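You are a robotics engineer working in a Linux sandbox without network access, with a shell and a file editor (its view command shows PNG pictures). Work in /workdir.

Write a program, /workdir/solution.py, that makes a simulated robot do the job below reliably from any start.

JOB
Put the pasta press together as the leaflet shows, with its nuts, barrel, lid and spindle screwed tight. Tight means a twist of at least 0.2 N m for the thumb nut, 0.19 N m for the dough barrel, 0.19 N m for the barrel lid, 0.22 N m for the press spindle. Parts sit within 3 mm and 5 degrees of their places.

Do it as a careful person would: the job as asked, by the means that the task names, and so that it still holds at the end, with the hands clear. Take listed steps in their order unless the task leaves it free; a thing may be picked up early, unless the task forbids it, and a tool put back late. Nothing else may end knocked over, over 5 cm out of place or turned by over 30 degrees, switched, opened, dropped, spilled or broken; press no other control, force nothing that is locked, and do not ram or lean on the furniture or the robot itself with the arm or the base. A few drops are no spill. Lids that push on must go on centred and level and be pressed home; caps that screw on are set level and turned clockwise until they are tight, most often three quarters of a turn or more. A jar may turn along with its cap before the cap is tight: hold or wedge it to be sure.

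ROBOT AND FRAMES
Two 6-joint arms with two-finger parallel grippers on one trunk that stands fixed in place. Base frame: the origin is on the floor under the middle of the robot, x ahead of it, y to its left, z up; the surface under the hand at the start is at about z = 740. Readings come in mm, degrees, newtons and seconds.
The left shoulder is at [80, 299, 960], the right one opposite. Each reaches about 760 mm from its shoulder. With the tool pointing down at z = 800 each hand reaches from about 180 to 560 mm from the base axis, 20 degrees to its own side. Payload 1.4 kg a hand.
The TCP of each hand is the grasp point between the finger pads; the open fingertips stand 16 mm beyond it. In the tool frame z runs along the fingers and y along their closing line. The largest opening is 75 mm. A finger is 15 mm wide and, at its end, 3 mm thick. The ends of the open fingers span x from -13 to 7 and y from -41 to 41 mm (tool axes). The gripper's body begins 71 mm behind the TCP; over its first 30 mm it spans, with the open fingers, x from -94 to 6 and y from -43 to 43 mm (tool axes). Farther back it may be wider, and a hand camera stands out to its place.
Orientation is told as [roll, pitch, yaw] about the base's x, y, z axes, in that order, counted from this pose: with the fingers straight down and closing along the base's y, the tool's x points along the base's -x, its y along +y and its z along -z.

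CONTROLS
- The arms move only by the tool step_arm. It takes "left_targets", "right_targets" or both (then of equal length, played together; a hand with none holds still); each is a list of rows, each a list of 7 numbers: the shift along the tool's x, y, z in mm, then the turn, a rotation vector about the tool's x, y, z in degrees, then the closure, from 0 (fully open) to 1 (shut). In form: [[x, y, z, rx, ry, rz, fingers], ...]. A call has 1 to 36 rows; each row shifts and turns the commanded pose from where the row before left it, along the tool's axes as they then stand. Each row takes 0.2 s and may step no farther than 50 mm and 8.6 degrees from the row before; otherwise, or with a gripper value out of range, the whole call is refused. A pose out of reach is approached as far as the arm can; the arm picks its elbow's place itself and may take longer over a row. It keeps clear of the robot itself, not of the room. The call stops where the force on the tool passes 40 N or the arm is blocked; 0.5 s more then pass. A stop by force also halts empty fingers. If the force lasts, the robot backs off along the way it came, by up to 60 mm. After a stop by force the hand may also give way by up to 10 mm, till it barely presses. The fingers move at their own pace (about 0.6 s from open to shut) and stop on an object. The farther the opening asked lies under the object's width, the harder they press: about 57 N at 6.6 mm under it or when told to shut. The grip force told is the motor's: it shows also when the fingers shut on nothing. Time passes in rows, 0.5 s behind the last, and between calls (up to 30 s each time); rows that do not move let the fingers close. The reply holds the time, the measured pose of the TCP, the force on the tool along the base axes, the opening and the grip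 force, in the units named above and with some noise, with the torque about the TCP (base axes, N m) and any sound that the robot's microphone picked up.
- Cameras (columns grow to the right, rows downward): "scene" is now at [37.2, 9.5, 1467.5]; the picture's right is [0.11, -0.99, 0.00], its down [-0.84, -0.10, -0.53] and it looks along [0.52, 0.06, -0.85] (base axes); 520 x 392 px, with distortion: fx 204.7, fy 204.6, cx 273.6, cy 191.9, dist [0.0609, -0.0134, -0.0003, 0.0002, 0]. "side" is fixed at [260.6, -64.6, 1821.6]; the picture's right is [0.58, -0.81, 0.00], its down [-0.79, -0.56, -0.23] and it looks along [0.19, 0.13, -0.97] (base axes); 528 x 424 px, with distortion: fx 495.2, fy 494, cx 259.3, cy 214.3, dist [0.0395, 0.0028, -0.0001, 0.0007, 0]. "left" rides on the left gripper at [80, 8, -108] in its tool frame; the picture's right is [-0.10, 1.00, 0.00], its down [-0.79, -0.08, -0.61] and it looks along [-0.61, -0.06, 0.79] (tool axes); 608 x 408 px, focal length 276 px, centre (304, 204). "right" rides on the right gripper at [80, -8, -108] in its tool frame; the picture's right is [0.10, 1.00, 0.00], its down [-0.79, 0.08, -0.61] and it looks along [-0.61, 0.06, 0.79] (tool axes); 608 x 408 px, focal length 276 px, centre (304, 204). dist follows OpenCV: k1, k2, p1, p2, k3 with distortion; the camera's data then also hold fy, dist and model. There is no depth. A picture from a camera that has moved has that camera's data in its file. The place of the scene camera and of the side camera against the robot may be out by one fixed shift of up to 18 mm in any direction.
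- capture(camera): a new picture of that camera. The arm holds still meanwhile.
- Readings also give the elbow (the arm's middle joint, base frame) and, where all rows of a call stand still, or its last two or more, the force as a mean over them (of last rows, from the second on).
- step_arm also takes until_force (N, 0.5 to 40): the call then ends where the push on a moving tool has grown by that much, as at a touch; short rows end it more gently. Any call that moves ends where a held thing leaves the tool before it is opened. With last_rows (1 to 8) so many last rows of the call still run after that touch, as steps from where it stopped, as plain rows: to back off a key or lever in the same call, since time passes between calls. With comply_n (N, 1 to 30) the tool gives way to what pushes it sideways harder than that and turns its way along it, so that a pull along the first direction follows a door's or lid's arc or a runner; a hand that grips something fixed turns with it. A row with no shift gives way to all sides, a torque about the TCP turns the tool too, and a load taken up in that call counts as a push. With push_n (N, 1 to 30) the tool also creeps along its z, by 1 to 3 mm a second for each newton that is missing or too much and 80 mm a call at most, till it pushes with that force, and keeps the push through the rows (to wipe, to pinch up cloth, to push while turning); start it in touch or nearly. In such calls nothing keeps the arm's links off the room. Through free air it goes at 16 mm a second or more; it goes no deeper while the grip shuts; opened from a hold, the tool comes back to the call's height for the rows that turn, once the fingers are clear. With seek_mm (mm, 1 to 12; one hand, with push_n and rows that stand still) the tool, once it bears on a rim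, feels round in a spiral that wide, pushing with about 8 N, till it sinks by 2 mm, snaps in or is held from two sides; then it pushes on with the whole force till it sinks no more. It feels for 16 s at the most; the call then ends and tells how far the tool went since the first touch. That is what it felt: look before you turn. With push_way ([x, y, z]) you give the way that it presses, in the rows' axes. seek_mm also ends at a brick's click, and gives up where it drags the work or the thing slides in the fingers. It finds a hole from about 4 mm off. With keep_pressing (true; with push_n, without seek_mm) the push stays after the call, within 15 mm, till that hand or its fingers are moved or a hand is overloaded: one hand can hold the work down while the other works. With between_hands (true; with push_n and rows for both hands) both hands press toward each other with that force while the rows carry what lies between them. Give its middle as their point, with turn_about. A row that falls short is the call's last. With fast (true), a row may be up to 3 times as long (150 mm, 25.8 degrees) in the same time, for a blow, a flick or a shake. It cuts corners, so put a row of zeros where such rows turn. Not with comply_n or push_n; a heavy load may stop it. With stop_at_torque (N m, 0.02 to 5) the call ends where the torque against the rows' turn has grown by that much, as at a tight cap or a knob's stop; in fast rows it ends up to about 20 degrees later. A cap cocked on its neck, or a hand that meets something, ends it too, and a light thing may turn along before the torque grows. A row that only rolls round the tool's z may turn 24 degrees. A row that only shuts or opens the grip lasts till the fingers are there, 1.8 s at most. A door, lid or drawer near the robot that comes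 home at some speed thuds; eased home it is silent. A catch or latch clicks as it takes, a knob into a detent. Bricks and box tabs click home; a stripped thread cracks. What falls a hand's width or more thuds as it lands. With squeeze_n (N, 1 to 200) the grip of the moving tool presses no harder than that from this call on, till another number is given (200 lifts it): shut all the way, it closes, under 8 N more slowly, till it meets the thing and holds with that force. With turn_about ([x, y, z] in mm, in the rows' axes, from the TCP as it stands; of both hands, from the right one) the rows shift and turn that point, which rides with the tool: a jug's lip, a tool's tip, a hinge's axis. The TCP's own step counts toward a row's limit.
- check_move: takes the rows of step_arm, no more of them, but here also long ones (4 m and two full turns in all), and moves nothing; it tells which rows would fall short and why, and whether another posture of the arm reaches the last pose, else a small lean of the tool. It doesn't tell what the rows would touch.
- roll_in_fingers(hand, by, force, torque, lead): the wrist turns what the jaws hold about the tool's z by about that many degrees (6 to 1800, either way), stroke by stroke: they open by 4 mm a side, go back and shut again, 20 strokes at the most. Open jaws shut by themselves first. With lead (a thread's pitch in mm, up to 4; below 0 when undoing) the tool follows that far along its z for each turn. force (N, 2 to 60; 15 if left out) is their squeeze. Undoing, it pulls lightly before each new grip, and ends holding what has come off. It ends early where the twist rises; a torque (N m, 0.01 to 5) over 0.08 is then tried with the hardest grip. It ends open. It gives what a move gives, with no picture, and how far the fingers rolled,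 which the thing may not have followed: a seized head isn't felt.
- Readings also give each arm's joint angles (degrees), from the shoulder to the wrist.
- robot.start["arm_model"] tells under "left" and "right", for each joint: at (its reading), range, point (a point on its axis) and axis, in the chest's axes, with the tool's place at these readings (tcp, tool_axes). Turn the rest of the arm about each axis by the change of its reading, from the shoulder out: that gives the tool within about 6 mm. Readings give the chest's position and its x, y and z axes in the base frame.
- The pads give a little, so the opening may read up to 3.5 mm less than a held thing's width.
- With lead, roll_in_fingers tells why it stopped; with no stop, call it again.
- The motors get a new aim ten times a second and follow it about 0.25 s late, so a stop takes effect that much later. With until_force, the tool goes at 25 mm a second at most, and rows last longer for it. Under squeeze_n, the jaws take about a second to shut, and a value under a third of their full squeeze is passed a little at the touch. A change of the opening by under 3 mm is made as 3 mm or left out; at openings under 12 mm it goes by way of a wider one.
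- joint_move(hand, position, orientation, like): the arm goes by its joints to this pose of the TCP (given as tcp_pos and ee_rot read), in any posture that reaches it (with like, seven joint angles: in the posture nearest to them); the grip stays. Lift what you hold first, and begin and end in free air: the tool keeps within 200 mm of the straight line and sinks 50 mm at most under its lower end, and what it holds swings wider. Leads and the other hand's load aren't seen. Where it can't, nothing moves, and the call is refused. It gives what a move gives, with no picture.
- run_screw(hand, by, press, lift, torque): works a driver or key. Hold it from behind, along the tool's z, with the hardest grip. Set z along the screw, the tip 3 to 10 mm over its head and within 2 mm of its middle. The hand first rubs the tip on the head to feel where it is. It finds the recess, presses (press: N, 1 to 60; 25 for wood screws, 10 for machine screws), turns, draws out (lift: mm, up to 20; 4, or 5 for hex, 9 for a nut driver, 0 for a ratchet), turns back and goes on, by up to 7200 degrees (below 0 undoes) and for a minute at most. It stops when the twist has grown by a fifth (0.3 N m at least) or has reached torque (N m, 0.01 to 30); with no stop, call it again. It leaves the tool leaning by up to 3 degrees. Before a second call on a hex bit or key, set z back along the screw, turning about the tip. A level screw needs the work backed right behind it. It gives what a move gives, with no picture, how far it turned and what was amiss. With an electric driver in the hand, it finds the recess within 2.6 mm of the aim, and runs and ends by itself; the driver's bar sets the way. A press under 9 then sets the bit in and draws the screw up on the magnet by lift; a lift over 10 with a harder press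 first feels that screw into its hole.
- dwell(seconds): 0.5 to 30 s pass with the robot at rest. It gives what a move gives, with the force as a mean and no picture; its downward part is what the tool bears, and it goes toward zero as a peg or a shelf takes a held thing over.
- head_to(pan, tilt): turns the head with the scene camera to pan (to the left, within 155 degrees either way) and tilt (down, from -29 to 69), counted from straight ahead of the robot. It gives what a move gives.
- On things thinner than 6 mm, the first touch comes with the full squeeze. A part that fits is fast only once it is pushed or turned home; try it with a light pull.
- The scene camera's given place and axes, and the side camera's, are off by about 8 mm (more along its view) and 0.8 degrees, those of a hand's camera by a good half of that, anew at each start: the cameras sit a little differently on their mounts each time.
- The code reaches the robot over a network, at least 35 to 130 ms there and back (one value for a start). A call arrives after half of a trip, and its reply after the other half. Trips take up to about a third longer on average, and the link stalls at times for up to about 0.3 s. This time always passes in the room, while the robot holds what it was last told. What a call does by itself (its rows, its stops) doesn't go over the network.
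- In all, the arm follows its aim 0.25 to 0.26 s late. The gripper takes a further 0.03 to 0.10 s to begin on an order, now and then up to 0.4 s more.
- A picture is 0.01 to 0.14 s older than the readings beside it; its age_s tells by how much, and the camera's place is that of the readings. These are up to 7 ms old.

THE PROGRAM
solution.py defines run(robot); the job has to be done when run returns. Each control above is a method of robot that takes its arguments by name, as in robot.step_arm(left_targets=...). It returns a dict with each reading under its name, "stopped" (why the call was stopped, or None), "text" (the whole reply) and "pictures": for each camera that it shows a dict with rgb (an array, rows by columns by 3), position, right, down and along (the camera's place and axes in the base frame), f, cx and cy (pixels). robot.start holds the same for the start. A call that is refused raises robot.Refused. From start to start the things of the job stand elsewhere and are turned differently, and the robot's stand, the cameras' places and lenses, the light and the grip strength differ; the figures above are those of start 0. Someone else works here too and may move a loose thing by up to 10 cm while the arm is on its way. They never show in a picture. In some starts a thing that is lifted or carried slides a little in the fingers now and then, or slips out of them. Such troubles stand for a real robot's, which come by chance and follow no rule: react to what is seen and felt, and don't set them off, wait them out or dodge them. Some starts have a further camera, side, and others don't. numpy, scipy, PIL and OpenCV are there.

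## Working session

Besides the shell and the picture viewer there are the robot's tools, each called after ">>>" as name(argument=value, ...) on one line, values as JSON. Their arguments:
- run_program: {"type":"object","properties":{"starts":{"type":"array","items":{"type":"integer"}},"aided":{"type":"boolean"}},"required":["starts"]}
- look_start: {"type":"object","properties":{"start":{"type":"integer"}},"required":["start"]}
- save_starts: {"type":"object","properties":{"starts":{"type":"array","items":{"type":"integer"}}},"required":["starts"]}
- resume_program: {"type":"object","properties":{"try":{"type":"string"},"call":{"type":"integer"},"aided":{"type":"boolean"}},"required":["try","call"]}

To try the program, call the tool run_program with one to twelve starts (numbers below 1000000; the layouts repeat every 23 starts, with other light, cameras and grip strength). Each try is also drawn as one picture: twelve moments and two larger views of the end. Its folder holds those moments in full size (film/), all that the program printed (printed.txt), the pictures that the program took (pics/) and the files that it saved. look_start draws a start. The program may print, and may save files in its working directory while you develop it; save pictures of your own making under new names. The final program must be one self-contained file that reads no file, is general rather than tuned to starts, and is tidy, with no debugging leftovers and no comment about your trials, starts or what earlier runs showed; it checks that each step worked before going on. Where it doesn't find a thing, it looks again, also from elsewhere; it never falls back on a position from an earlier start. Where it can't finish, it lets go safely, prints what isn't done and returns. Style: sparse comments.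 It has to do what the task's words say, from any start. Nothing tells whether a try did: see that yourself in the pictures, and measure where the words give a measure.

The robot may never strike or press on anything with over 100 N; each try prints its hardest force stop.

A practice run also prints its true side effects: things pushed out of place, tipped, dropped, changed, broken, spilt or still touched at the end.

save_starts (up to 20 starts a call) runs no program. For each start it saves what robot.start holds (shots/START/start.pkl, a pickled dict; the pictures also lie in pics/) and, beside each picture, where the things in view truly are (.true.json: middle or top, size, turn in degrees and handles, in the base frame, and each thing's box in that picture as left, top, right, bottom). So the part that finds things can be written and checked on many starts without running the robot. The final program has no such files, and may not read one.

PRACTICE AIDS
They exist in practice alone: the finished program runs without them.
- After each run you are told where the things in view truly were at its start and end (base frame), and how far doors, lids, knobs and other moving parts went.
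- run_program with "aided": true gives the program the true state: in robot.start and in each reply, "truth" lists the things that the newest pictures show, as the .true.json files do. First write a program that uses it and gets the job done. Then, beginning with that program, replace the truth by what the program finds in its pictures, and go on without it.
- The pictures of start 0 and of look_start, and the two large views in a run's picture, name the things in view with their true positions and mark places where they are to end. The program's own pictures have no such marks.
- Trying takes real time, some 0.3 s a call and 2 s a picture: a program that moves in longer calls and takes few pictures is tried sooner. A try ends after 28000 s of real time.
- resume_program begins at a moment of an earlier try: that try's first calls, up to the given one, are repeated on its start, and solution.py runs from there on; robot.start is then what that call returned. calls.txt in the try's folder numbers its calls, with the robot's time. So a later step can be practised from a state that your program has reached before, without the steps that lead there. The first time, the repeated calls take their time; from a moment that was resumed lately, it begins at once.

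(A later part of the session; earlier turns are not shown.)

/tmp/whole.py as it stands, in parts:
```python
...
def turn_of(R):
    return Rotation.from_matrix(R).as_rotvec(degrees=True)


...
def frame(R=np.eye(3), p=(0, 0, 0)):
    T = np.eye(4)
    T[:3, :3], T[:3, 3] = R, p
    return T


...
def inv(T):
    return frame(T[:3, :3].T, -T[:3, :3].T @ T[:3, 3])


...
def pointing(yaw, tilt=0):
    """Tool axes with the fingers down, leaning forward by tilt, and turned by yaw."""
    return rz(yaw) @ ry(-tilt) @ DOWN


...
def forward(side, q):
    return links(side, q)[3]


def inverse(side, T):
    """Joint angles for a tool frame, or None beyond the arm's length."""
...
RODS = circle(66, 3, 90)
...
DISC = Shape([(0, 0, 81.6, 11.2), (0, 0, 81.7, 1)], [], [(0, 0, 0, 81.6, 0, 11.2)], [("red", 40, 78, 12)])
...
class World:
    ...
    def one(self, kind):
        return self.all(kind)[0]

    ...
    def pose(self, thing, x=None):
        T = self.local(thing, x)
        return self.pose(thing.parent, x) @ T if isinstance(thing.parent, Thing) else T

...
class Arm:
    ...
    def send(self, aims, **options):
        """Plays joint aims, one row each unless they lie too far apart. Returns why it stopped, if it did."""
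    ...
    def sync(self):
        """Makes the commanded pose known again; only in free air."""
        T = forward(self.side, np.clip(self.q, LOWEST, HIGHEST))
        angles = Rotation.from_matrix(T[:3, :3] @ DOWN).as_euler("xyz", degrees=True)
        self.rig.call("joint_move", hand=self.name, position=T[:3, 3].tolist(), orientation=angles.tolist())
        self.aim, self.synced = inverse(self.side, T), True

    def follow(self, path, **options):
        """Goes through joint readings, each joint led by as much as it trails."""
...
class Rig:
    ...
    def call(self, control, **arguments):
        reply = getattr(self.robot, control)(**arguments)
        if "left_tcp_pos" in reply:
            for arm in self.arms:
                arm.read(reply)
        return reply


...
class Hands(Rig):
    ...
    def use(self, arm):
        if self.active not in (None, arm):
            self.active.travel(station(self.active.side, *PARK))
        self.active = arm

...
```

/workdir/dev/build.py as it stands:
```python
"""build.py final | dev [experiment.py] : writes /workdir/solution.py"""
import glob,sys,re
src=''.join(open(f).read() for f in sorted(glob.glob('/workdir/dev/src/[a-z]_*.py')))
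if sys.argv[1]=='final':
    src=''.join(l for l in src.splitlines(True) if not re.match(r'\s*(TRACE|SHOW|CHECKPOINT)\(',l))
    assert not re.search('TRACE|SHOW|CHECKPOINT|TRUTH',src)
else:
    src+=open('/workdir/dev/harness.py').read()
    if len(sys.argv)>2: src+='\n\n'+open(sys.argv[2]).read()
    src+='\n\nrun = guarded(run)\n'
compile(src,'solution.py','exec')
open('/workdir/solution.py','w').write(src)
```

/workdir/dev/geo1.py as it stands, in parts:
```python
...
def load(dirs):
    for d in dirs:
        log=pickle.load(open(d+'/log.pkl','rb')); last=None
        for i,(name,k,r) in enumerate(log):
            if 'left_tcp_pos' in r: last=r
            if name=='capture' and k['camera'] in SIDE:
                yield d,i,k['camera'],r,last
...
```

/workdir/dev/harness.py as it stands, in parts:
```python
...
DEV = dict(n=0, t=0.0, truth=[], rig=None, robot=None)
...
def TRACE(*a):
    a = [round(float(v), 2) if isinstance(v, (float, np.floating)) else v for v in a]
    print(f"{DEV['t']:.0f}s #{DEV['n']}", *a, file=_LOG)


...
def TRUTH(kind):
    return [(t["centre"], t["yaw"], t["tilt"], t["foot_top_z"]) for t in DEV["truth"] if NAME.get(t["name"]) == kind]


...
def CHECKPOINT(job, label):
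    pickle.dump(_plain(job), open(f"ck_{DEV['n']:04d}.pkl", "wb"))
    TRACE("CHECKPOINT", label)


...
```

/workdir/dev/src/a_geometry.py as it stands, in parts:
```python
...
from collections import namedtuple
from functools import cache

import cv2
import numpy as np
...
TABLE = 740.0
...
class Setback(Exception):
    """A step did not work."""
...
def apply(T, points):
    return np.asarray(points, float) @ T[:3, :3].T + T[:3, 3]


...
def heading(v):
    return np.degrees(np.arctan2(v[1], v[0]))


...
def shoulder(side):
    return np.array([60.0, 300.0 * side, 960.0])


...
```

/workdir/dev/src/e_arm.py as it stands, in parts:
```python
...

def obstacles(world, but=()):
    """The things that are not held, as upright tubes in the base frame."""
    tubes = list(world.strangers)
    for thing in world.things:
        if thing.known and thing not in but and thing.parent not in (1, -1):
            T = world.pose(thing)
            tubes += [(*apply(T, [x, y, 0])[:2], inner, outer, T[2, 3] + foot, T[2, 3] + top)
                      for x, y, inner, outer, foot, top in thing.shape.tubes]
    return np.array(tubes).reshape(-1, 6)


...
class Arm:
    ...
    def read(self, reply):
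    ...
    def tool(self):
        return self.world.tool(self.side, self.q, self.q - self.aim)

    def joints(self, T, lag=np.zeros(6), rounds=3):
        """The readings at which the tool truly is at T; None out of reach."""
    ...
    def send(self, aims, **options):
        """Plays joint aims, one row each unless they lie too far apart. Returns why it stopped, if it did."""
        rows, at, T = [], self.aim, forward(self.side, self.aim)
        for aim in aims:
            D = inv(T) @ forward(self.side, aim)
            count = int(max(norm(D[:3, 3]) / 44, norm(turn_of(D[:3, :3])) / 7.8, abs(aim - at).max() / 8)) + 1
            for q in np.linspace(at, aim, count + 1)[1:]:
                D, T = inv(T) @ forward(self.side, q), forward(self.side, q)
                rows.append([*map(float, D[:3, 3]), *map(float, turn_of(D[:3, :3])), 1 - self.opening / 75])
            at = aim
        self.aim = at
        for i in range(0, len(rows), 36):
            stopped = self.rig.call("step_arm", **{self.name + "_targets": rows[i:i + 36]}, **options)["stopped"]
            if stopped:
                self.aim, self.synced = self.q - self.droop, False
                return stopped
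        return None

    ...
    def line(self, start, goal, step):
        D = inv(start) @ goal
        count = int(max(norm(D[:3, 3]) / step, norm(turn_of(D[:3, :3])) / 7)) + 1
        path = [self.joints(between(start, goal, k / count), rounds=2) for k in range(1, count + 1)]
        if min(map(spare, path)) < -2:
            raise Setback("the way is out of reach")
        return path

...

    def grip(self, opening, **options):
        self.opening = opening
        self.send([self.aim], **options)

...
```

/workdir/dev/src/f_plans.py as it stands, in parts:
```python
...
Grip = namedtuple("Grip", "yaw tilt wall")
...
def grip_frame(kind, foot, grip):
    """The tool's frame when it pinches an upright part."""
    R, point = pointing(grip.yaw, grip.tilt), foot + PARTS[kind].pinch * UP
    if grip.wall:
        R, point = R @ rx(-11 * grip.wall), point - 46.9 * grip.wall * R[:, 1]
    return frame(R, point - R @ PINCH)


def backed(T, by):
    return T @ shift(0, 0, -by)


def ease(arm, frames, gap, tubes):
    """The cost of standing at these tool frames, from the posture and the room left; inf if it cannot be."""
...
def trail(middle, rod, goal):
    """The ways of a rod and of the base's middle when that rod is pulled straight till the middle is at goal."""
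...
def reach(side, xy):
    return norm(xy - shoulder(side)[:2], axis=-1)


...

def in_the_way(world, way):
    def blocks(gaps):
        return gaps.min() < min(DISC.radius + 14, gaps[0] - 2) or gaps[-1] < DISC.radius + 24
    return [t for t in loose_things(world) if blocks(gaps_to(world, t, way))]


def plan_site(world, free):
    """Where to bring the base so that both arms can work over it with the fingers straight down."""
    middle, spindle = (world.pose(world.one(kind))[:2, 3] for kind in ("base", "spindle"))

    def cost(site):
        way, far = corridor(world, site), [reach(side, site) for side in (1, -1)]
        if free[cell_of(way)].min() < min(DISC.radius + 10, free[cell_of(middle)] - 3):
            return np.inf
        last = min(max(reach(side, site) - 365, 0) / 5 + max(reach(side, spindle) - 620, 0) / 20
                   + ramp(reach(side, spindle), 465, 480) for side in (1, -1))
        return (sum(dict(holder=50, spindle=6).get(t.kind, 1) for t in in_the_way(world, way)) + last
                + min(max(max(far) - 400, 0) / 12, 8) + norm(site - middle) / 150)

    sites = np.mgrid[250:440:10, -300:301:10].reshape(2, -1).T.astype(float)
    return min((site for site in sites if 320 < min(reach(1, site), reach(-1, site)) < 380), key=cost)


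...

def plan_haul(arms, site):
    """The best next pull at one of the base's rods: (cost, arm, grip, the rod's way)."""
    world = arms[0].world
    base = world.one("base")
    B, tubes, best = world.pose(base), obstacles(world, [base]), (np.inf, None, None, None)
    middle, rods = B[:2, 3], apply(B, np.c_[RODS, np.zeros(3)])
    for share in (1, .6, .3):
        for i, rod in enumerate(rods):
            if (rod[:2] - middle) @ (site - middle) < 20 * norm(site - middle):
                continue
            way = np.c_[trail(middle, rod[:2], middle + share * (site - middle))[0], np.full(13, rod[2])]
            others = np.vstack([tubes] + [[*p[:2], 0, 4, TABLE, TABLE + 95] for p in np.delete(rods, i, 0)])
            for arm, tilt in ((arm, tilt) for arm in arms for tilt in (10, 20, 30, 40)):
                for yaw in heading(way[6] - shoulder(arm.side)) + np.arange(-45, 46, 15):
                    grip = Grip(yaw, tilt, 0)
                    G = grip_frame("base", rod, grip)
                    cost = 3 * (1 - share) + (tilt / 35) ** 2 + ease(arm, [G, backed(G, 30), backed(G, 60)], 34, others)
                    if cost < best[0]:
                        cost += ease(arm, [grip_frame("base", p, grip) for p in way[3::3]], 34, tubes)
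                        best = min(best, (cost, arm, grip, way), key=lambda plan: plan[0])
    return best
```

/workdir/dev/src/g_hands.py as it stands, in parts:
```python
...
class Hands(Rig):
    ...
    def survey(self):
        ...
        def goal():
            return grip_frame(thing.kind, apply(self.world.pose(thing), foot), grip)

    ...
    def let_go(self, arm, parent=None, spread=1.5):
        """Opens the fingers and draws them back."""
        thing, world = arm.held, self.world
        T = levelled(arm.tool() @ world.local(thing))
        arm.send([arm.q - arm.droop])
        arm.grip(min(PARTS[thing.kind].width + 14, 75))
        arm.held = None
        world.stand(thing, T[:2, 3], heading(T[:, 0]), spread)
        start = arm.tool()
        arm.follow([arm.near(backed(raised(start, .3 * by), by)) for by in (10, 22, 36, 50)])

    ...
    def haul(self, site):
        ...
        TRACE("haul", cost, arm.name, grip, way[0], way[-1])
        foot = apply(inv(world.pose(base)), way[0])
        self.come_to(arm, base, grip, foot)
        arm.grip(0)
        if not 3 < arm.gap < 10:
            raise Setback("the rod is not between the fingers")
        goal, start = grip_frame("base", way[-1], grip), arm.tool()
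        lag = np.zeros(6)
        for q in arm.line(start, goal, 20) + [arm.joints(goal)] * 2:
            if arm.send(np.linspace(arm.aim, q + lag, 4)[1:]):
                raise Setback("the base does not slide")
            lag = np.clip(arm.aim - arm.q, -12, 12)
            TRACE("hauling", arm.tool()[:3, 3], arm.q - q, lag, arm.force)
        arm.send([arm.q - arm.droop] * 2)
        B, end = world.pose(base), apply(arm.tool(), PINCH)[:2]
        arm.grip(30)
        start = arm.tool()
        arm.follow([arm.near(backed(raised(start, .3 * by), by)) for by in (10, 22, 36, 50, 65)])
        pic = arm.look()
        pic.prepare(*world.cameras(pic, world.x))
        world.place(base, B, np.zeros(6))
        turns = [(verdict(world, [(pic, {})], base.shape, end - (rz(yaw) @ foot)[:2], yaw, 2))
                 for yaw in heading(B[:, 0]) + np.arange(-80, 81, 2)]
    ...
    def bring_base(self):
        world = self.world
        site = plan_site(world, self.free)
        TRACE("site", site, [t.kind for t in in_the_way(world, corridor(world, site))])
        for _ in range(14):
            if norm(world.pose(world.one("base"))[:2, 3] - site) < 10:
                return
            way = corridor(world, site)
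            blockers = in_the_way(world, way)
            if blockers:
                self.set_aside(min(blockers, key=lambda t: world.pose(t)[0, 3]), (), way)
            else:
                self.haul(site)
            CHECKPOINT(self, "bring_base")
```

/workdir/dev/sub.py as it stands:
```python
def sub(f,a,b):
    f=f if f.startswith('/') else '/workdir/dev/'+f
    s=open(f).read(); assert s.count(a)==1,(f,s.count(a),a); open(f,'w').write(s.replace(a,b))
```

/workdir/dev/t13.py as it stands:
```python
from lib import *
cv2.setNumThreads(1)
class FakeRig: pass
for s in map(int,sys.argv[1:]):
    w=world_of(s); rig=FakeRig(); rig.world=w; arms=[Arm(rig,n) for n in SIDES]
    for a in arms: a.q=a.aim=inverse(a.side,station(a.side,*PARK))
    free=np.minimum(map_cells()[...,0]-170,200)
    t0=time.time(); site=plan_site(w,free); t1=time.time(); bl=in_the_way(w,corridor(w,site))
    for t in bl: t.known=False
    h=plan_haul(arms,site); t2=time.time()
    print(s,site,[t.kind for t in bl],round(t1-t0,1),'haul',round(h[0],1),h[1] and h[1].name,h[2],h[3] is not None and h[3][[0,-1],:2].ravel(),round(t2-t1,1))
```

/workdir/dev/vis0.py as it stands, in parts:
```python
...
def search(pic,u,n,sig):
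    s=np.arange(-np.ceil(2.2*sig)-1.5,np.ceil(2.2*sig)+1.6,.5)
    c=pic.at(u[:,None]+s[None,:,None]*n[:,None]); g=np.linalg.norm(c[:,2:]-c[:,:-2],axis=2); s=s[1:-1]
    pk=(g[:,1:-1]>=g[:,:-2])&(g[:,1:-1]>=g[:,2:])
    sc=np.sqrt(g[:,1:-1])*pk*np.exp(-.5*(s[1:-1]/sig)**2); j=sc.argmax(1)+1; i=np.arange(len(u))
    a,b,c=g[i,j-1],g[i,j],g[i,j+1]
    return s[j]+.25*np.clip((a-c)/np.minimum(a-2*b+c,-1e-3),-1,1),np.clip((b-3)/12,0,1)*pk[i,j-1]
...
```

```bash
cd /workdir; cut -c1-420 runs/012_start0/out.txt
```

```text
3s #2 (790, 0, 0, -50) {'stopped': None, 'text': "left hand would fall short: row 14, 15, 16, 17, 18, 19, 20, 21, 22, 23, 24 (row 14: the arm would meet the robot's body; short by 7.0 mm and 0.0 degrees; no clear posture reaches the last pose from here)", 'left hand would fall short': "row 14, 15, 16, 17, 18, 19, 20, 21, 22, 23, 24 (row 14: the arm would meet the robot's body; short by 7.0 mm and 0.0 degrees; no clea
3s #2 (790, 0, 0, 10) {'stopped': None, 'text': "left hand would fall short: row 18, 19, 20, 21, 22, 23, 24 (row 18: the arm would meet the robot's body; short by 10.0 mm and 0.0 degrees; no clear posture reaches the last pose from here)", 'left hand would fall short': "row 18, 19, 20, 21, 22, 23, 24 (row 18: the arm would meet the robot's body; short by 10.0 mm and 0.0 degrees; no clear posture reaches the last pose
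3s #2 (790, 0, 0, -110) {'stopped': None, 'text': "left hand would fall short: row 10, 11, 12, 13, 14, 15, 16, 17, 18, 19, 20, 21, 22, 23, 24 (row 10: the arm would meet the robot's body; short by 4.0 mm and 0.0 degrees; no clear posture reaches the last pose from here)", 'left hand would fall short': "row 10, 11, 12, 13, 14, 15, 16, 17, 18, 19, 20, 21, 22, 23, 24 (row 10: the arm would meet the robot's body; short b
3s #2 (790, 0, -80, -50) {'stopped': None, 'text': "left hand would fall short: row 14, 15, 16, 17, 18, 19, 20, 21, 22, 23, 24 (row 14: the arm would meet the robot's body; short by 8.0 mm and 0.0 degrees; no clear posture reaches the last pose from here)", 'left hand would fall short': "row 14, 15, 16, 17, 18, 19, 20, 21, 22, 23, 24 (row 14: the arm would meet the robot's body; short by 8.0 mm and 0.0 degrees; no cl
3s #2 (790, 20, 0, -50) {'stopped': None, 'text': "left hand would fall short: row 13, 14, 15, 16, 17, 18, 19, 20, 21, 22, 23, 24 (row 13: the arm would meet the robot's body; short by 11.0 mm and 0.0 degrees; no clear posture reaches the last pose from here)", 'left hand would fall short': "row 13, 14, 15, 16, 17, 18, 19, 20, 21, 22, 23, 24 (row 13: the arm would meet the robot's body; short by 11.0 mm and 0.0 degre
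3s #2 (790, 20, -80, -50) {'stopped': None, 'text': "left hand would fall short: row 13, 14, 15, 16, 17, 18, 19, 20, 21, 22, 23, 24 (row 13: the arm would meet the robot's body; short by 11.0 mm and 0.0 degrees; no clear posture reaches the last pose from here)", 'left hand would fall short': "row 13, 14, 15, 16, 17, 18, 19, 20, 21, 22, 23, 24 (row 13: the arm would meet the robot's body; short by 11.0 mm and 0.0 deg
3s #2 (790, 40, 0, -50) {'stopped': None, 'text': "left hand would fall short: row 9, 10, 11, 12, 13, 14, 15, 16, 17, 18, 19, 20, 21, 22, 23, 24 (row 9: the arm would meet the robot's body; short by 5.0 mm and 0.0 degrees; no clear posture reaches the last pose from here)", 'left hand would fall short': "row 9, 10, 11, 12, 13, 14, 15, 16, 17, 18, 19, 20, 21, 22, 23, 24 (row 9: the arm would meet the robot's body; sho
3s #2 (790, 40, -80, -50) {'stopped': None, 'text': "left hand would fall short: row 9, 10, 11, 12, 13, 14, 15, 16, 17, 18, 19, 20, 21, 22, 23, 24 (row 9: the arm would meet the robot's body; short by 5.0 mm and 0.0 degrees; no clear posture reaches the last pose from here)", 'left hand would fall short': "row 9, 10, 11, 12, 13, 14, 15, 16, 17, 18, 19, 20, 21, 22, 23, 24 (row 9: the arm would meet the robot's body; s
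3s #2 (860, 0, 0, -50) {'stopped': None, 'text': "left hand would fall short: row 16, 17, 18, 19, 20, 21, 22, 23, 24 (row 16: the arm would meet the robot's body; short by 12.0 mm and 0.0 degrees; no clear posture reaches the last pose from here)", 'left hand would fall short': "row 16, 17, 18, 19, 20, 21, 22, 23, 24 (row 16: the arm would meet the robot's body; short by 12.0 mm and 0.0 degrees; no clear posture reac
3s #2 (860, 0, 0, 10) {'stopped': None, 'text': "left hand would fall short: row 18, 19, 20, 21, 22, 23, 24 (row 18: the arm would meet the robot's body; short by 6.0 mm and 0.0 degrees; no clear posture reaches the last pose from here)", 'left hand would fall short': "row 18, 19, 20, 21, 22, 23, 24 (row 18: the arm would meet the robot's body; short by 6.0 mm and 0.0 degrees; no clear posture reaches the last pose f
3s #2 (860, 0, 0, -110) {'stopped': None, 'text': "left hand would fall short: row 15, 16, 17, 18, 19, 20, 21, 22, 23, 24 (row 15: the arm would meet the robot's body; short by 11.0 mm and 0.0 degrees; no clear posture reaches the last pose from here)", 'left hand would fall short': "row 15, 16, 17, 18, 19, 20, 21, 22, 23, 24 (row 15: the arm would meet the robot's body; short by 11.0 mm and 0.0 degrees; no clear pos
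3s #2 (860, 0, -80, -50) {'stopped': None, 'text': "left hand would fall short: row 16, 17, 18, 19, 20, 21, 22, 23, 24 (row 16: the arm would meet the robot's body; short by 11.0 mm and 0.0 degrees; no clear posture reaches the last pose from here)", 'left hand would fall short': "row 16, 17, 18, 19, 20, 21, 22, 23, 24 (row 16: the arm would meet the robot's body; short by 11.0 mm and 0.0 degrees; no clear posture re
3s #2 (860, 20, 0, -50) {'stopped': None, 'text': "left hand would fall short: row 16, 17, 18, 19, 20, 21, 22, 23, 24 (row 16: the arm would meet the robot's body; short by 12.0 mm and 0.0 degrees; no clear posture reaches the last pose from here)", 'left hand would fall short': "row 16, 17, 18, 19, 20, 21, 22, 23, 24 (row 16: the arm would meet the robot's body; short by 12.0 mm and 0.0 degrees; no clear posture rea
3s #2 (860, 20, -80, -50) {'stopped': None, 'text': "left hand would fall short: row 16, 17, 18, 19, 20, 21, 22, 23, 24 (row 16: the arm would meet the robot's body; short by 10.0 mm and 0.0 degrees; no clear posture reaches the last pose from here)", 'left hand would fall short': "row 16, 17, 18, 19, 20, 21, 22, 23, 24 (row 16: the arm would meet the robot's body; short by 10.0 mm and 0.0 degrees; no clear posture r
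3s #2 (860, 40, 0, -50) {'stopped': None, 'text': "left hand would fall short: row 16, 17, 18, 19, 20, 21, 22, 23, 24 (row 16: the arm would meet the robot's body; short by 10.0 mm and 0.0 degrees; no clear posture reaches the last pose from here)", 'left hand would fall short': "row 16, 17, 18, 19, 20, 21, 22, 23, 24 (row 16: the arm would meet the robot's body; short by 10.0 mm and 0.0 degrees; no clear posture rea
3s #2 (860, 40, -80, -50) {'stopped': None, 'text': "left hand would fall short: row 16, 17, 18, 19, 20, 21, 22, 23, 24 (row 16: the arm would meet the robot's body; short by 10.0 mm and 0.0 degrees; no clear posture reaches the last pose from here)", 'left hand would fall short': "row 16, 17, 18, 19, 20, 21, 22, 23, 24 (row 16: the arm would meet the robot's body; short by 10.0 mm and 0.0 degrees; no clear posture r
3s #2 (950, 0, 0, -50) {'stopped': None, 'text': 'every row is in reach', 'every row is in reach': '', 'truth': [{'name': 'pasta press base', 'centre': [519.0, 35.0, 787.0], 'size': [164.0, 164.0, 95.0], 'yaw': 95.0, 'tilt': 0, 'foot_top_z': [740.0, 835.0]}, {'name': 'pasta dish', 'centre': [489.0, 215.0, 753.0], 'size': [100.0, 100.0, 26.0], 'yaw': -42.0, 'tilt': 0, 'foot_top_z': [740.0, 766.0]}, {'name': 'three-arm
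3s #2 (950, 0, 0, 10) {'stopped': None, 'text': 'every row is in reach', 'every row is in reach': '', 'truth': [{'name': 'pasta press base', 'centre': [519.0, 35.0, 787.0], 'size': [164.0, 164.0, 95.0], 'yaw': 95.0, 'tilt': 0, 'foot_top_z': [740.0, 835.0]}, {'name': 'pasta dish', 'centre': [489.0, 215.0, 753.0], 'size': [100.0, 100.0, 26.0], 'yaw': -42.0, 'tilt': 0, 'foot_top_z': [740.0, 766.0]}, {'name': 'three-arme
3s #2 (950, 0, 0, -110) {'stopped': None, 'text': 'every row is in reach', 'every row is in reach': '', 'truth': [{'name': 'pasta press base', 'centre': [519.0, 35.0, 787.0], 'size': [164.0, 164.0, 95.0], 'yaw': 95.0, 'tilt': 0, 'foot_top_z': [740.0, 835.0]}, {'name': 'pasta dish', 'centre': [489.0, 215.0, 753.0], 'size': [100.0, 100.0, 26.0], 'yaw': -42.0, 'tilt': 0, 'foot_top_z': [740.0, 766.0]}, {'name': 'three-ar
3s #2 (950, 0, -80, -50) {'stopped': None, 'text': 'left hand would fall short: row 1, 2, 3, 4, 5, 6, 7, 8, 9, 10 (row 1: joint 4 at its end (1 is at the shoulder); short by 35.0 mm and 4.0 degrees; another posture of the arm reaches the last pose)', 'left hand would fall short': 'row 1, 2, 3, 4, 5, 6, 7, 8, 9, 10 (row 1: joint 4 at its end (1 is at the shoulder); short by 35.0 mm and 4.0 degrees; another posture of 
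3s #2 (950, 20, 0, -50) {'stopped': None, 'text': 'every row is in reach', 'every row is in reach': '', 'truth': [{'name': 'pasta press base', 'centre': [519.0, 35.0, 787.0], 'size': [164.0, 164.0, 95.0], 'yaw': 95.0, 'tilt': 0, 'foot_top_z': [740.0, 835.0]}, {'name': 'pasta dish', 'centre': [489.0, 215.0, 753.0], 'size': [100.0, 100.0, 26.0], 'yaw': -42.0, 'tilt': 0, 'foot_top_z': [740.0, 766.0]}, {'name': 'three-ar
3s #2 (950, 20, -80, -50) {'stopped': None, 'text': 'every row is in reach', 'every row is in reach': '', 'truth': [{'name': 'pasta press base', 'centre': [519.0, 35.0, 787.0], 'size': [164.0, 164.0, 95.0], 'yaw': 95.0, 'tilt': 0, 'foot_top_z': [740.0, 835.0]}, {'name': 'pasta dish', 'centre': [489.0, 215.0, 753.0], 'size': [100.0, 100.0, 26.0], 'yaw': -42.0, 'tilt': 0, 'foot_top_z': [740.0, 766.0]}, {'name': 'three-
3s #2 (950, 40, 0, -50) {'stopped': None, 'text': 'every row is in reach', 'every row is in reach': '', 'truth': [{'name': 'pasta press base', 'centre': [519.0, 35.0, 787.0], 'size': [164.0, 164.0, 95.0], 'yaw': 95.0, 'tilt': 0, 'foot_top_z': [740.0, 835.0]}, {'name': 'pasta dish', 'centre': [489.0, 215.0, 753.0], 'size': [100.0, 100.0, 26.0], 'yaw': -42.0, 'tilt': 0, 'foot_top_z': [740.0, 766.0]}, {'name': 'three-ar
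3s #2 (950, 40, -80, -50) {'stopped': None, 'text': 'every row is in reach', 'every row is in reach': '', 'truth': [{'name': 'pasta press base', 'centre': [519.0, 35.0, 787.0], 'size': [164.0, 164.0, 95.0], 'yaw': 95.0, 'tilt': 0, 'foot_top_z': [740.0, 835.0]}, {'name': 'pasta dish', 'centre': [489.0, 215.0, 753.0], 'size': [100.0, 100.0, 26.0], 'yaw': -42.0, 'tilt': 0, 'foot_top_z': [740.0, 766.0]}, {'name': 'three-
3s #2 ('radial', 0) {'stopped': None, 'text': "left hand would fall short: row 25, 26, 27, 28, 29, 30, 31, 32, 33, 34 (row 25: the arm would meet the robot's body; short by 7.0 mm and 0.0 degrees; no clear posture reaches the last pose from here)", 'left hand would fall short': "row 25, 26, 27, 28, 29, 30, 31, 32, 33, 34 (row 25: the arm would meet the robot's body; short by 7.0 mm and 0.0 degrees; no clear posture r
3s #2 ('radial', 20) {'stopped': None, 'text': "left hand would fall short: row 18, 19, 20, 21, 22, 23, 24, 25, 26, 27, 28, 29, 30, 31, 32, 33, 34 (row 18: the arm would meet the robot's body; short by 14.0 mm and 0.0 degrees; no clear posture reaches the last pose from here)", 'left hand would fall short': "row 18, 19, 20, 21, 22, 23, 24, 25, 26, 27, 28, 29, 30, 31, 32, 33, 34 (row 18: the arm would meet the robot's
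3s #2 ('radial', 40) {'stopped': None, 'text': "left hand would fall short: row 14, 15, 16, 17, 18, 19, 20, 21, 22, 23, 24, 25, 26, 27, 28, 29, 30, 31, 32, 33, 34 (row 14: the arm would meet the robot's body; short by 11.0 mm and 0.0 degrees; no clear posture reaches the last pose from here)", 'left hand would fall short': "row 14, 15, 16, 17, 18, 19, 20, 21, 22, 23, 24, 25, 26, 27, 28, 29, 30, 31, 32, 33, 34 (row 14
3s #2 END cpu 0
```

```bash
cd /workdir/dev; cat > t15.py <<'EOF'
from lib import *
import matplotlib; matplotlib.use('Agg'); import matplotlib.pyplot as plt
EOF
python t15.py 2>&1 | tail -1; cat > t15.py <<'EOF'
from lib import *
R=[]
for f in sys.argv[1:]: R+=[(f,)+r for r in pickle.load(open(f+'/sends.pkl','rb'))]
print('follow: final lag (aim-q) by way of last motion, moves >2 deg in final direction')
for j in range(6):
    out=[]
    for key in sorted({(r[0],r[2]) for r in R}):
        s=''
        for way in (1,-1):
            v=[]
            for f,name,side,n,q0,a0,A,q1,held,F,M in R:
                if (f,side)!=key or name!='follow': continue
                a=np.r_[q0[j],A[:,j]]; d=np.diff(a); d=d[abs(d)>1e-6]
                if len(d) and np.sign(d[-1])==way and abs(d[-1])>.5 and (q1[j]-q0[j])*way>1.5 and abs(A[-1]-q1).max()<3: v.append(A[-1,j]-q1[j])
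            s+=f' {np.mean(v):5.2f}±{np.std(v):.2f}({len(v)})' if v else ' -'
        out.append(s)
    print('J',j+1,' |'.join(out))
print('pulses')
for j in range(6):
    v=np.array([(A[0,j]-q0[j]+(.25 if j==1 else 0),q1[j]-q0[j]) for f,name,side,n,q0,a0,A,q1,held,F,M in R if name=='pulse' and abs(A[0,j]-A[1,j])>.3])
    for sg in (1,-1):
        w=v[v[:,0]*sg>0]*sg; s=''
        for lo in np.arange(.8,5.6,.4):
            u=w[(w[:,0]>=lo)&(w[:,0]<lo+.4),1]
            if len(u): s+=f' {lo+.2:.1f}:{u.mean():.2f}±{u.std():.2f}({len(u)})'
        print('J',j+1,sg,s)
EOF
python t15.py ../runs/011_start0 ../runs/011_start21
```

```text
ModuleNotFoundError: No module named 'matplotlib'
follow: final lag (aim-q) by way of last motion, moves >2 deg in final direction
J 1   0.13±0.39(6) -0.35±0.29(2) | -0.09±0.25(2) -0.35±0.32(6) |  0.26±0.20(7) -0.23±0.10(2) |  0.21±0.16(2) -0.28±0.22(6)
J 2   1.10±0.21(4) -1.57±0.42(5) |  1.21±0.34(18) -1.62±0.27(11) |  1.31±0.30(16) -1.53±0.30(8) |  1.20±0.17(7) -1.28±0.30(6)
J 3   0.96±0.36(5) -1.17±0.44(4) |  0.83±0.48(11) -1.11±0.65(10) |  0.97±0.13(7) -1.20±0.31(12) |  0.67±0.17(6) -1.39±0.63(5)
J 4   1.21±0.26(6) -1.52±0.46(4) |  1.29±0.33(12) -1.41±0.34(18) |  1.21±0.25(12) -1.49±0.24(14) |  1.16±0.16(6) -0.79±0.47(6)
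J 5   0.95±0.15(3) -1.04±0.07(2) |  1.18±0.03(2) -1.08±0.07(3) |  0.62±0.56(5) -0.89±0.13(3) |  0.88±0.00(2) -0.54±0.46(5)
J 6   1.01±0.31(6) -1.24±0.32(5) |  0.82±0.43(6) -0.88±0.25(5) |  1.03±0.31(6) -1.01±0.16(6) |  0.98±0.19(6) -0.87±0.33(5)
pulses
J 1 1  1.0:0.11±0.15(5) 1.4:0.07±0.06(6) 1.8:0.21±0.00(1)
J 1 -1  1.0:0.02±0.11(4) 1.4:0.14±0.20(6)
J 2 1  2.2:0.11±0.05(4) 2.6:0.60±0.00(1) 3.0:0.23±0.19(4) 3.4:0.72±0.16(2) 3.8:1.20±0.10(2) 4.2:1.41±0.00(1)
J 2 -1  1.8:-0.02±0.00(2) 2.2:-0.03±0.02(6) 2.6:0.12±0.15(15) 3.0:0.18±0.19(12) 3.4:0.06±0.10(4) 3.8:0.76±0.73(2) 5.0:0.94±0.00(1)
J 3 1  1.0:-0.57±0.00(1) 1.4:-0.04±0.09(3) 1.8:0.99±0.73(5) 2.2:0.91±0.00(1)
J 3 -1  1.4:0.33±0.30(5) 1.8:0.07±0.26(7) 2.2:0.80±0.00(1) 2.6:-0.37±0.32(2) 3.0:-0.10±0.01(2) 3.4:-0.20±0.19(7) 3.8:-0.02±0.16(5)
J 4 1  1.8:0.06±0.16(11) 2.2:0.15±0.07(2) 2.6:0.35±0.32(6) 3.0:0.32±0.53(6) 3.8:0.30±0.00(2) 4.2:0.81±0.11(3) 4.6:1.26±0.00(1)
J 4 -1  1.4:1.36±0.00(1) 1.8:0.40±0.55(6) 2.2:0.19±0.09(3) 2.6:0.26±0.28(6) 3.0:0.84±0.15(3) 3.4:2.19±0.00(1) 3.8:2.96±0.00(1) 4.2:3.26±0.00(1)
J 5 1  1.4:0.01±0.09(5) 1.8:0.08±0.07(12) 2.2:0.42±0.20(3) 2.6:0.49±0.08(2) 3.0:0.51±0.00(1) 3.4:1.16±0.24(2)
J 5 -1  1.0:-0.05±0.04(2) 1.4:0.17±0.09(3) 1.8:0.15±0.15(9) 2.2:0.14±0.14(2) 2.6:0.55±0.07(3) 3.0:0.85±0.00(1) 3.4:0.68±0.00(1)
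J 6 1  1.0:0.00±0.01(3) 1.4:0.15±0.09(3) 1.8:0.26±0.02(2)
J 6 -1  1.4:0.10±0.15(8) 1.8:0.15±0.12(11) 2.2:0.37±0.16(2)
```

```bash
cd /workdir/dev; cat > exp/x2.py <<'EOF'
def run(robot):
    job = Hands(robot)
    arm = job.arms[0]
    arm.sync()
    def probe(label, frames, c=0):
        rows, T = [], forward(arm.side, arm.aim)
        for F in frames:
            D, T = inv(T) @ F, F
            rows.append([*map(float, D[:3, 3]), *map(float, turn_of(D[:3, :3])), c])
        r = robot.check_move(left_targets=rows)
        import re
        m = re.search(r"\(row (\d+): (.*?); short by ([\d.]+)", r["text"])
        TRACE(label, m and (frames[int(m[1]) - 1][:3, 3], m[2], m[3]))
    arm.follow([inverse(1, frame(pointing(-40, 10), [300, 50, 980]))])
    for x in (120, 145):
        probe(("down", x), [frame(pointing(0, 0), [x, 0, z]) for z in range(980, 800, -8)])
    for z in (790, 815, 825, 835, 845):
        for yaw in (-90, -70, -30, 0, 30):
            probe((z, yaw), [frame(pointing(yaw, 0), [x, 0, z]) for x in range(300, 130, -8)])
    arm.opening = 20
    arm.send([arm.aim])
    for yaw in (-90, -45, 0):
        probe(("narrow", yaw), [frame(pointing(yaw, 0), [x, 0, 790]) for x in range(300, 130, -8)], 1 - 20 / 75)
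        probe(("narrow hi", yaw), [frame(pointing(yaw, 0), [x, 0, 860]) for x in range(300, 130, -8)], 1 - 20 / 75)
    for x in (300, 260, 230, 210, 195, 185, 160):
        arm.follow([inverse(1, frame(pointing(0, 0), [x, 80, 800]))])
        TRACE(x, arm.aim - arm.q, arm.force, [k for k in DEV["reply"] if not k.startswith(("left_", "right_"))])
    TRACE(DEV["reply"]["text"][:400])
    job.call("capture", camera="side")
EOF
python build.py dev exp/x2.py
```

```text
(no output)
```

>>> run_program(starts=[5], aided=true)

```text
start 5: the program ran to its end; ended at 17 s after 44 calls; force stops 0; side effects: none; picture: runs/013_start5/film.png
truly, at the start (base frame, mm): pasta press base middle [520.0, -18.0, 787.0], turned -89.0 degrees; pasta dish middle [522.0, 347.0, 753.0], turned 10.0 degrees; three-armed plate middle [646.0, -216.0, 749.0], turned -86.0 degrees; wooden leg middle [345.0, -135.0, 770.0], turned -58.0 degrees; wooden leg middle [495.0, -211.0, 770.0], turned -118.0 degrees; wooden leg middle [537.0, -143.0, 770.0], turned -24.0 degrees; pasta die middle [408.0, 126.0, 749.0], turned 35.0 degrees; dough piston middle [658.0, 56.0, 761.0], turned 170.0 degrees; dough barrel middle [528.0, 226.0, 778.0], turned -5.0 degrees; barrel lid middle [661.0, 302.0, 751.0], turned 166.0 degrees; press spindle middle [388.0, -368.0, 767.0], turned 114.0 degrees; thumb nut middle [421.0, -464.0, 747.0], turned -34.0 degrees; thumb nut middle [380.0, -206.0, 747.0], turned -32.0 degrees; thumb nut middle [439.0, -169.0, 747.0], turned 22.0 degrees; spindle holder middle [525.0, -365.0, 755.0], turned -90.0 degrees; small reamer cone middle [565.0, -545.0, 760.0], turned -90.0 degrees
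truly, at the end (base frame, mm): pasta press base middle [520.0, -18.0, 787.0], turned -89.0 degrees; pasta dish middle [522.0, 347.0, 753.0], turned 10.0 degrees; three-armed plate middle [646.0, -216.0, 749.0], turned -86.0 degrees; wooden leg middle [345.0, -135.0, 770.0], turned -58.0 degrees; wooden leg middle [495.0, -211.0, 770.0], turned -118.0 degrees; wooden leg middle [537.0, -143.0, 770.0], turned -24.0 degrees; pasta die middle [408.0, 126.0, 749.0], turned 35.0 degrees; dough piston middle [658.0, 56.0, 761.0], turned 170.0 degrees; dough barrel middle [528.0, 226.0, 778.0], turned -5.0 degrees; barrel lid middle [661.0, 302.0, 751.0], turned 166.0 degrees; press spindle middle [388.0, -368.0, 767.0], turned 114.0 degrees; thumb nut middle [421.0, -464.0, 747.0], turned -34.0 degrees; thumb nut middle [380.0, -206.0, 747.0], turned -32.0 degrees; thumb nut middle [439.0, -169.0, 747.0], turned 22.0 degrees; spindle holder middle [525.0, -365.0, 755.0], turned -90.0 degrees; small reamer cone middle [565.0, -545.0, 760.0], turned -90.0 degrees
```

```bash
cd /workdir; cut -c1-420 runs/013_start5/out.txt | sed "s/the arm would meet the robot's body/BODY/; s/array//"
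```

```text
3s #2 ('down', 120) (([120.,   0., 868.]), "BODY", '8.0')
3s #2 ('down', 145) (([145.,   0., 868.]), "BODY", '8.0')
3s #2 (790, -90) (([220.,   0., 790.]), "BODY", '8.0')
3s #2 (790, -70) (([220.,   0., 790.]), "BODY", '5.0')
3s #2 (790, -30) (([196.,   0., 790.]), "BODY", '5.0')
3s #2 (790, 0) (([164.,   0., 790.]), "BODY", '7.0')
3s #2 (790, 30) (([196.,   0., 790.]), "BODY", '4.0')
3s #2 (815, -90) (([212.,   0., 815.]), "BODY", '11.0')
3s #2 (815, -70) (([212.,   0., 815.]), "BODY", '8.0')
3s #2 (815, -30) (([196.,   0., 815.]), "BODY", '3.0')
3s #2 (815, 0) (([164.,   0., 815.]), "BODY", '7.0')
3s #2 (815, 30) (([188.,   0., 815.]), "BODY", '11.0')
3s #2 (825, -90) (([212.,   0., 825.]), "BODY", '6.0')
3s #2 (825, -70) (([212.,   0., 825.]), "BODY", '5.0')
3s #2 (825, -30) (([188.,   0., 825.]), "BODY", '8.0')
3s #2 (825, 0) (([164.,   0., 825.]), "BODY", '7.0')
3s #2 (825, 30) (([188.,   0., 825.]), "BODY", '9.0')
3s #2 (835, -90) (([212.,   0., 835.]), "BODY", '3.0')
3s #2 (835, -70) (([204.,   0., 835.]), "BODY", '9.0')
3s #2 (835, -30) (([188.,   0., 835.]), "BODY", '6.0')
3s #2 (835, 0) (([164.,   0., 835.]), "BODY", '7.0')
3s #2 (835, 30) (([188.,   0., 835.]), "BODY", '6.0')
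3s #2 (845, -90) (([204.,   0., 845.]), "BODY", '6.0')
3s #2 (845, -70) (([204.,   0., 845.]), "BODY", '5.0')
3s #2 (845, -30) (([188.,   0., 845.]), "BODY", '5.0')
3s #2 (845, 0) (([164.,   0., 845.]), "BODY", '7.0')
3s #2 (845, 30) (([188.,   0., 845.]), "BODY", '4.0')
8s #3 ('narrow', -90) (([196.,   0., 790.]), "BODY", '4.0')
8s #3 ('narrow hi', -90) (([172.,   0., 860.]), "BODY", '7.0')
8s #3 ('narrow', -45) (([188.,   0., 790.]), "BODY", '7.0')
8s #3 ('narrow hi', -45) (([172.,   0., 860.]), "BODY", '8.0')
8s #3 ('narrow', 0) (([164.,   0., 790.]), "BODY", '7.0')
8s #3 ('narrow hi', 0) (([164.,   0., 860.]), "BODY", '7.0')
10s #4 300 [ 0.25  1.07  0.25 -1.04  1.11 -1.41] [-0.5 -1.6  1.9] ['stopped', 'text', 'time', "left joints allow a turn about the tool's z of", 'chest position', 'chest axes', 'head pan, tilt', 'truth', 'pictures']
12s #5 260 [-0.46 -1.8   0.82 -0.9   0.76 -1.11] [ 5.4 -4.1 -1.4] ['stopped', 'text', 'time', "left joints allow a turn about the tool's z of", 'chest position', 'chest axes', 'head pan, tilt', 'truth', 'pictures']
12s #6 230 [-0.44 -1.77  0.98 -1.14 -0.98 -0.99] [ 5.5 -3.5 -0.9] ['stopped', 'text', 'time', "left joints allow a turn about the tool's z of", 'chest position', 'chest axes', 'head pan, tilt', 'truth', 'pictures']
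14s #7 210 [-0.53 -1.55  0.93 -1.15  0.85 -0.98] [ 4.9 -4.6 -1.4] ['stopped', 'text', 'time', "left joints allow a turn about the tool's z of", 'chest position', 'chest axes', 'head pan, tilt', 'truth', 'pictures']
15s #8 195 [-0.84 -1.48  0.84 -1.01 -0.94 -1.19] [ 5.4 -3.4 -2.1] ['stopped', 'text', 'time', "left joints allow a turn about the tool's z of", 'chest position', 'chest axes', 'head pan, tilt', 'truth', 'pictures']
16s #9 185 [-0.46 -1.5   0.65 -0.63  0.91 -0.71] [ 4.8 -3.3 -3.1] ['stopped', 'text', 'time', "left joints allow a turn about the tool's z of", 'chest position', 'chest axes', 'head pan, tilt', 'truth', 'pictures']
16s #10 160 [-2.57 -2.9   2.66 -1.38 -1.2  -3.32] [ 4.6 -4.  -1.9] ['stopped', 'text', 'time', 'left hand out of reach, approached as far as the arm can', "left joints allow a turn about the tool's z of", 'chest position', 'chest axes', 'head pan, tilt', 'truth', 'pictures']
16s #10 time: 16.4
left_tcp_pos: [173.2, 78.6, 799.6]
left_ee_rot: [-0.4, -0.1, 0.1]
left_force: [4.6, -4.0, -1.9]
left_moment: [0.09, 0.06, -0.07]
left_finger_gap: 19.9
left_gripper_force: 0.0
left_joint angles: [54.6, 15.0, 0.0, 132.7, 31.9, 89.9, 54.7]
left_elbow: [111.0, 228.0, 1214.8]
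left hand out of reach, approached as far as the arm can: row 1 (row 1: BODY; short by
16s #11 END cpu 0
```

```bash
cd /workdir/dev; python - <<'EOF'
from sub import sub
sub('src/e_arm.py','''def obstacles(world, but=()):
    """The things that are not held, as upright tubes in the base frame."""
    tubes = list(world.strangers)''','''BODY = (-9840, 0, 0, 10000, 0, 861)  # the robot's own stand, as one wide tube


def obstacles(world, but=()):
    """The things that are not held, as upright tubes in the base frame."""
    tubes = [BODY] + world.strangers''')
sub('src/e_arm.py','''            stopped = self.rig.call("step_arm", **{self.name + "_targets": rows[i:i + 36]}, **options)["stopped"]
            if stopped:''','''            reply = self.rig.call("step_arm", **{self.name + "_targets": rows[i:i + 36]}, **options)
            stopped = reply["stopped"] or ("out of reach" in reply["text"] and "out of reach")
            if stopped:
                TRACE("send stopped", stopped, [line for line in reply["text"].splitlines() if "reach" in line])''')
s=open('src/f_plans.py').read(); i=s.index('def plan_haul')
open('src/f_plans.py','w').write(s[:i]+'''def plan_haul(arms, site):
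    """The best next pull at one of the base's rods: (cost, arm, grip, the rod's way)."""
    world = arms[0].world
    base = world.one("base")
    B, tubes, best = world.pose(base), obstacles(world, [base]), (np.inf, None, None, None)
    middle, rods = B[:2, 3], apply(B, np.c_[RODS, np.zeros(3)])
    left = norm(site - middle)
    lead = np.r_[(site - middle) * 60 / left, 0]  # the soft arm is commanded this far ahead
    for short, (i, rod) in product([k for k in (0, 15, 30, 50, 80, 120, 170) if k < .7 * left], enumerate(rods)):
        way, middles = trail(middle, rod[:2], site + (middle - site) * short / left)
        if in_the_way(world, middles, 6, 6) or abs(norm(middles[-1] - site) - short) > 5:
            continue
        way, swerve = np.c_[way, np.full(len(way), rod[2])], norm(middles - np.linspace(*middles[[0, -1]], 13), axis=1).max()
        others = np.vstack([tubes] + [[*p[:2], 0, 4, TABLE, TABLE + 95] for p in np.delete(rods, i, 0)])
        for arm, tilt, aside in product(arms, (5, 15, 25, 33, 40), range(-45, 46, 15)):
            grip = Grip(heading(way[6] - shoulder(arm.side)) + aside, tilt, 0)
            G, cost = grip_frame("base", rod, grip), (short > 0) + short / 80 + (tilt / 40) ** 2 + swerve / 20
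            for frames, gap, near in (([G, backed(G, 30), backed(G, 60)], 34, others),
                                      ([grip_frame("base", p, grip) for p in way[3::3]], 30, tubes),
                                      ([grip_frame("base", way[-1] + lead, grip)], 8, np.array([BODY]))):
                cost += ease(arm, frames, gap, near) if cost < best[0] else 0
            best = min(best, (cost, arm, grip, way), key=lambda plan: plan[0])
    return best
''')
sub('src/f_plans.py','''def in_the_way(world, way):
    def blocks(gaps):
        return gaps.min() < min(DISC.radius + 14, gaps[0] - 2) or gaps[-1] < DISC.radius + 24''','''def in_the_way(world, way, margin=14, margin_at_end=24):
    def blocks(gaps):
        return gaps.min() < min(DISC.radius + margin, gaps[0] - 2) or gaps[-1] < DISC.radius + margin_at_end''')
sub('src/f_plans.py','np.mgrid[250:440:10, -300:301:10]','np.mgrid[290:440:10, -300:301:10]')
sub('src/f_plans.py','max(reach(side, site) - 365, 0) / 5','max(reach(side, site) - 368, 0) / 5')
sub('src/f_plans.py','max(max(far) - 400, 0) / 12','max(max(far) - 405, 0) / 12')
sub('src/a_geometry.py','from functools import cache\n','from functools import cache\nfrom itertools import product\n')
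sub('src/g_hands.py','''        for q in arm.line(start, goal, 20) + [arm.joints(goal)] * 2:
            if arm.send(np.linspace(arm.aim, q + lag, 4)[1:]):
                raise Setback("the base does not slide")
            lag = np.clip(arm.aim - arm.q, -12, 12)
            TRACE("hauling", arm.tool()[:3, 3], arm.q - q, lag, arm.force)
        arm.send([arm.q - arm.droop] * 2)
''','''        for q in arm.line(start, goal, 18) + [arm.joints(goal)] * 4:
            if (goal - arm.tool())[:2, 3] @ (goal - start)[:2, 3] < 5 * norm((goal - start)[:2, 3]):
                break
            if arm.send(np.linspace(arm.aim, q + lag, 4)[1:]):
                break
            lag = np.clip(arm.aim - arm.q, -12, 12)
        TRACE("hauled", arm.tool()[:3, 3], goal[:3, 3], lag, arm.force)
        arm.relax()
''')
sub('src/g_hands.py','''        arm.send([arm.q - arm.droop])
        arm.grip(min''','''        arm.relax()
        arm.grip(min''')
sub('src/e_arm.py','''    def grip(self, opening''','''    def relax(self):
        """Takes the command back to where the arm stands."""
        if self.synced:
            self.send([self.q - self.droop] * 2)
        else:
            self.sync()

    def grip(self, opening''')
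sub('src/g_hands.py','- site) < 10:','- site) < 12:')
EOF
cat > exp/x1.py <<'EOF'
def run(robot):
    job = Hands(robot)
    job.survey()
    CHECKPOINT(job, "survey")
    TRACE("missing", [t.kind for t in job.world.things if not t.known])
    job.bring_base()
    TRACE("base", job.world.pose(job.world.one("base"))[:2, 3], TRUTH("base"))
EOF
python t13.py 0 3 5 11 12 21; python build.py dev exp/x1.py
```

```text
0 [290. -10.] ['leg', 'nut', 'nut'] 0.3 haul 1.8 left Grip(yaw=-73.86074002273381, tilt=5, wall=0) [453.25  29.25 274.31 -13.11] 0.9
3 [290. -40.] ['dish', 'leg', 'nut', 'piston'] 0.3 haul 3.3 right Grip(yaw=73.57538029386112, tilt=25, wall=0) [ 583.94 -136.14  302.56  -46.37] 0.8
5 [290. -20.] [] 0.3 haul 2.6 left Grip(yaw=-51.22709050792525, tilt=33, wall=0) [585.99 -16.85 384.62  -6.32] 1.0
11 [290. -10.] ['nut', 'nut', 'nut', 'die', 'piston'] 0.3 haul 3.6 left Grip(yaw=-66.31914445079136, tilt=25, wall=0) [559.19  32.96 343.99  -8.68] 0.8
12 [290. -20.] [] 0.3 haul 1.4 left Grip(yaw=-36.28968120194639, tilt=5, wall=0) [465.27  55.99 342.15  39.24] 0.7
21 [300. -40.] ['dish', 'piston'] 0.3 haul 4.2 right Grip(yaw=32.40108726172659, tilt=40, wall=0) [612.01  -2.15 403.47 -29.53] 0.5
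```

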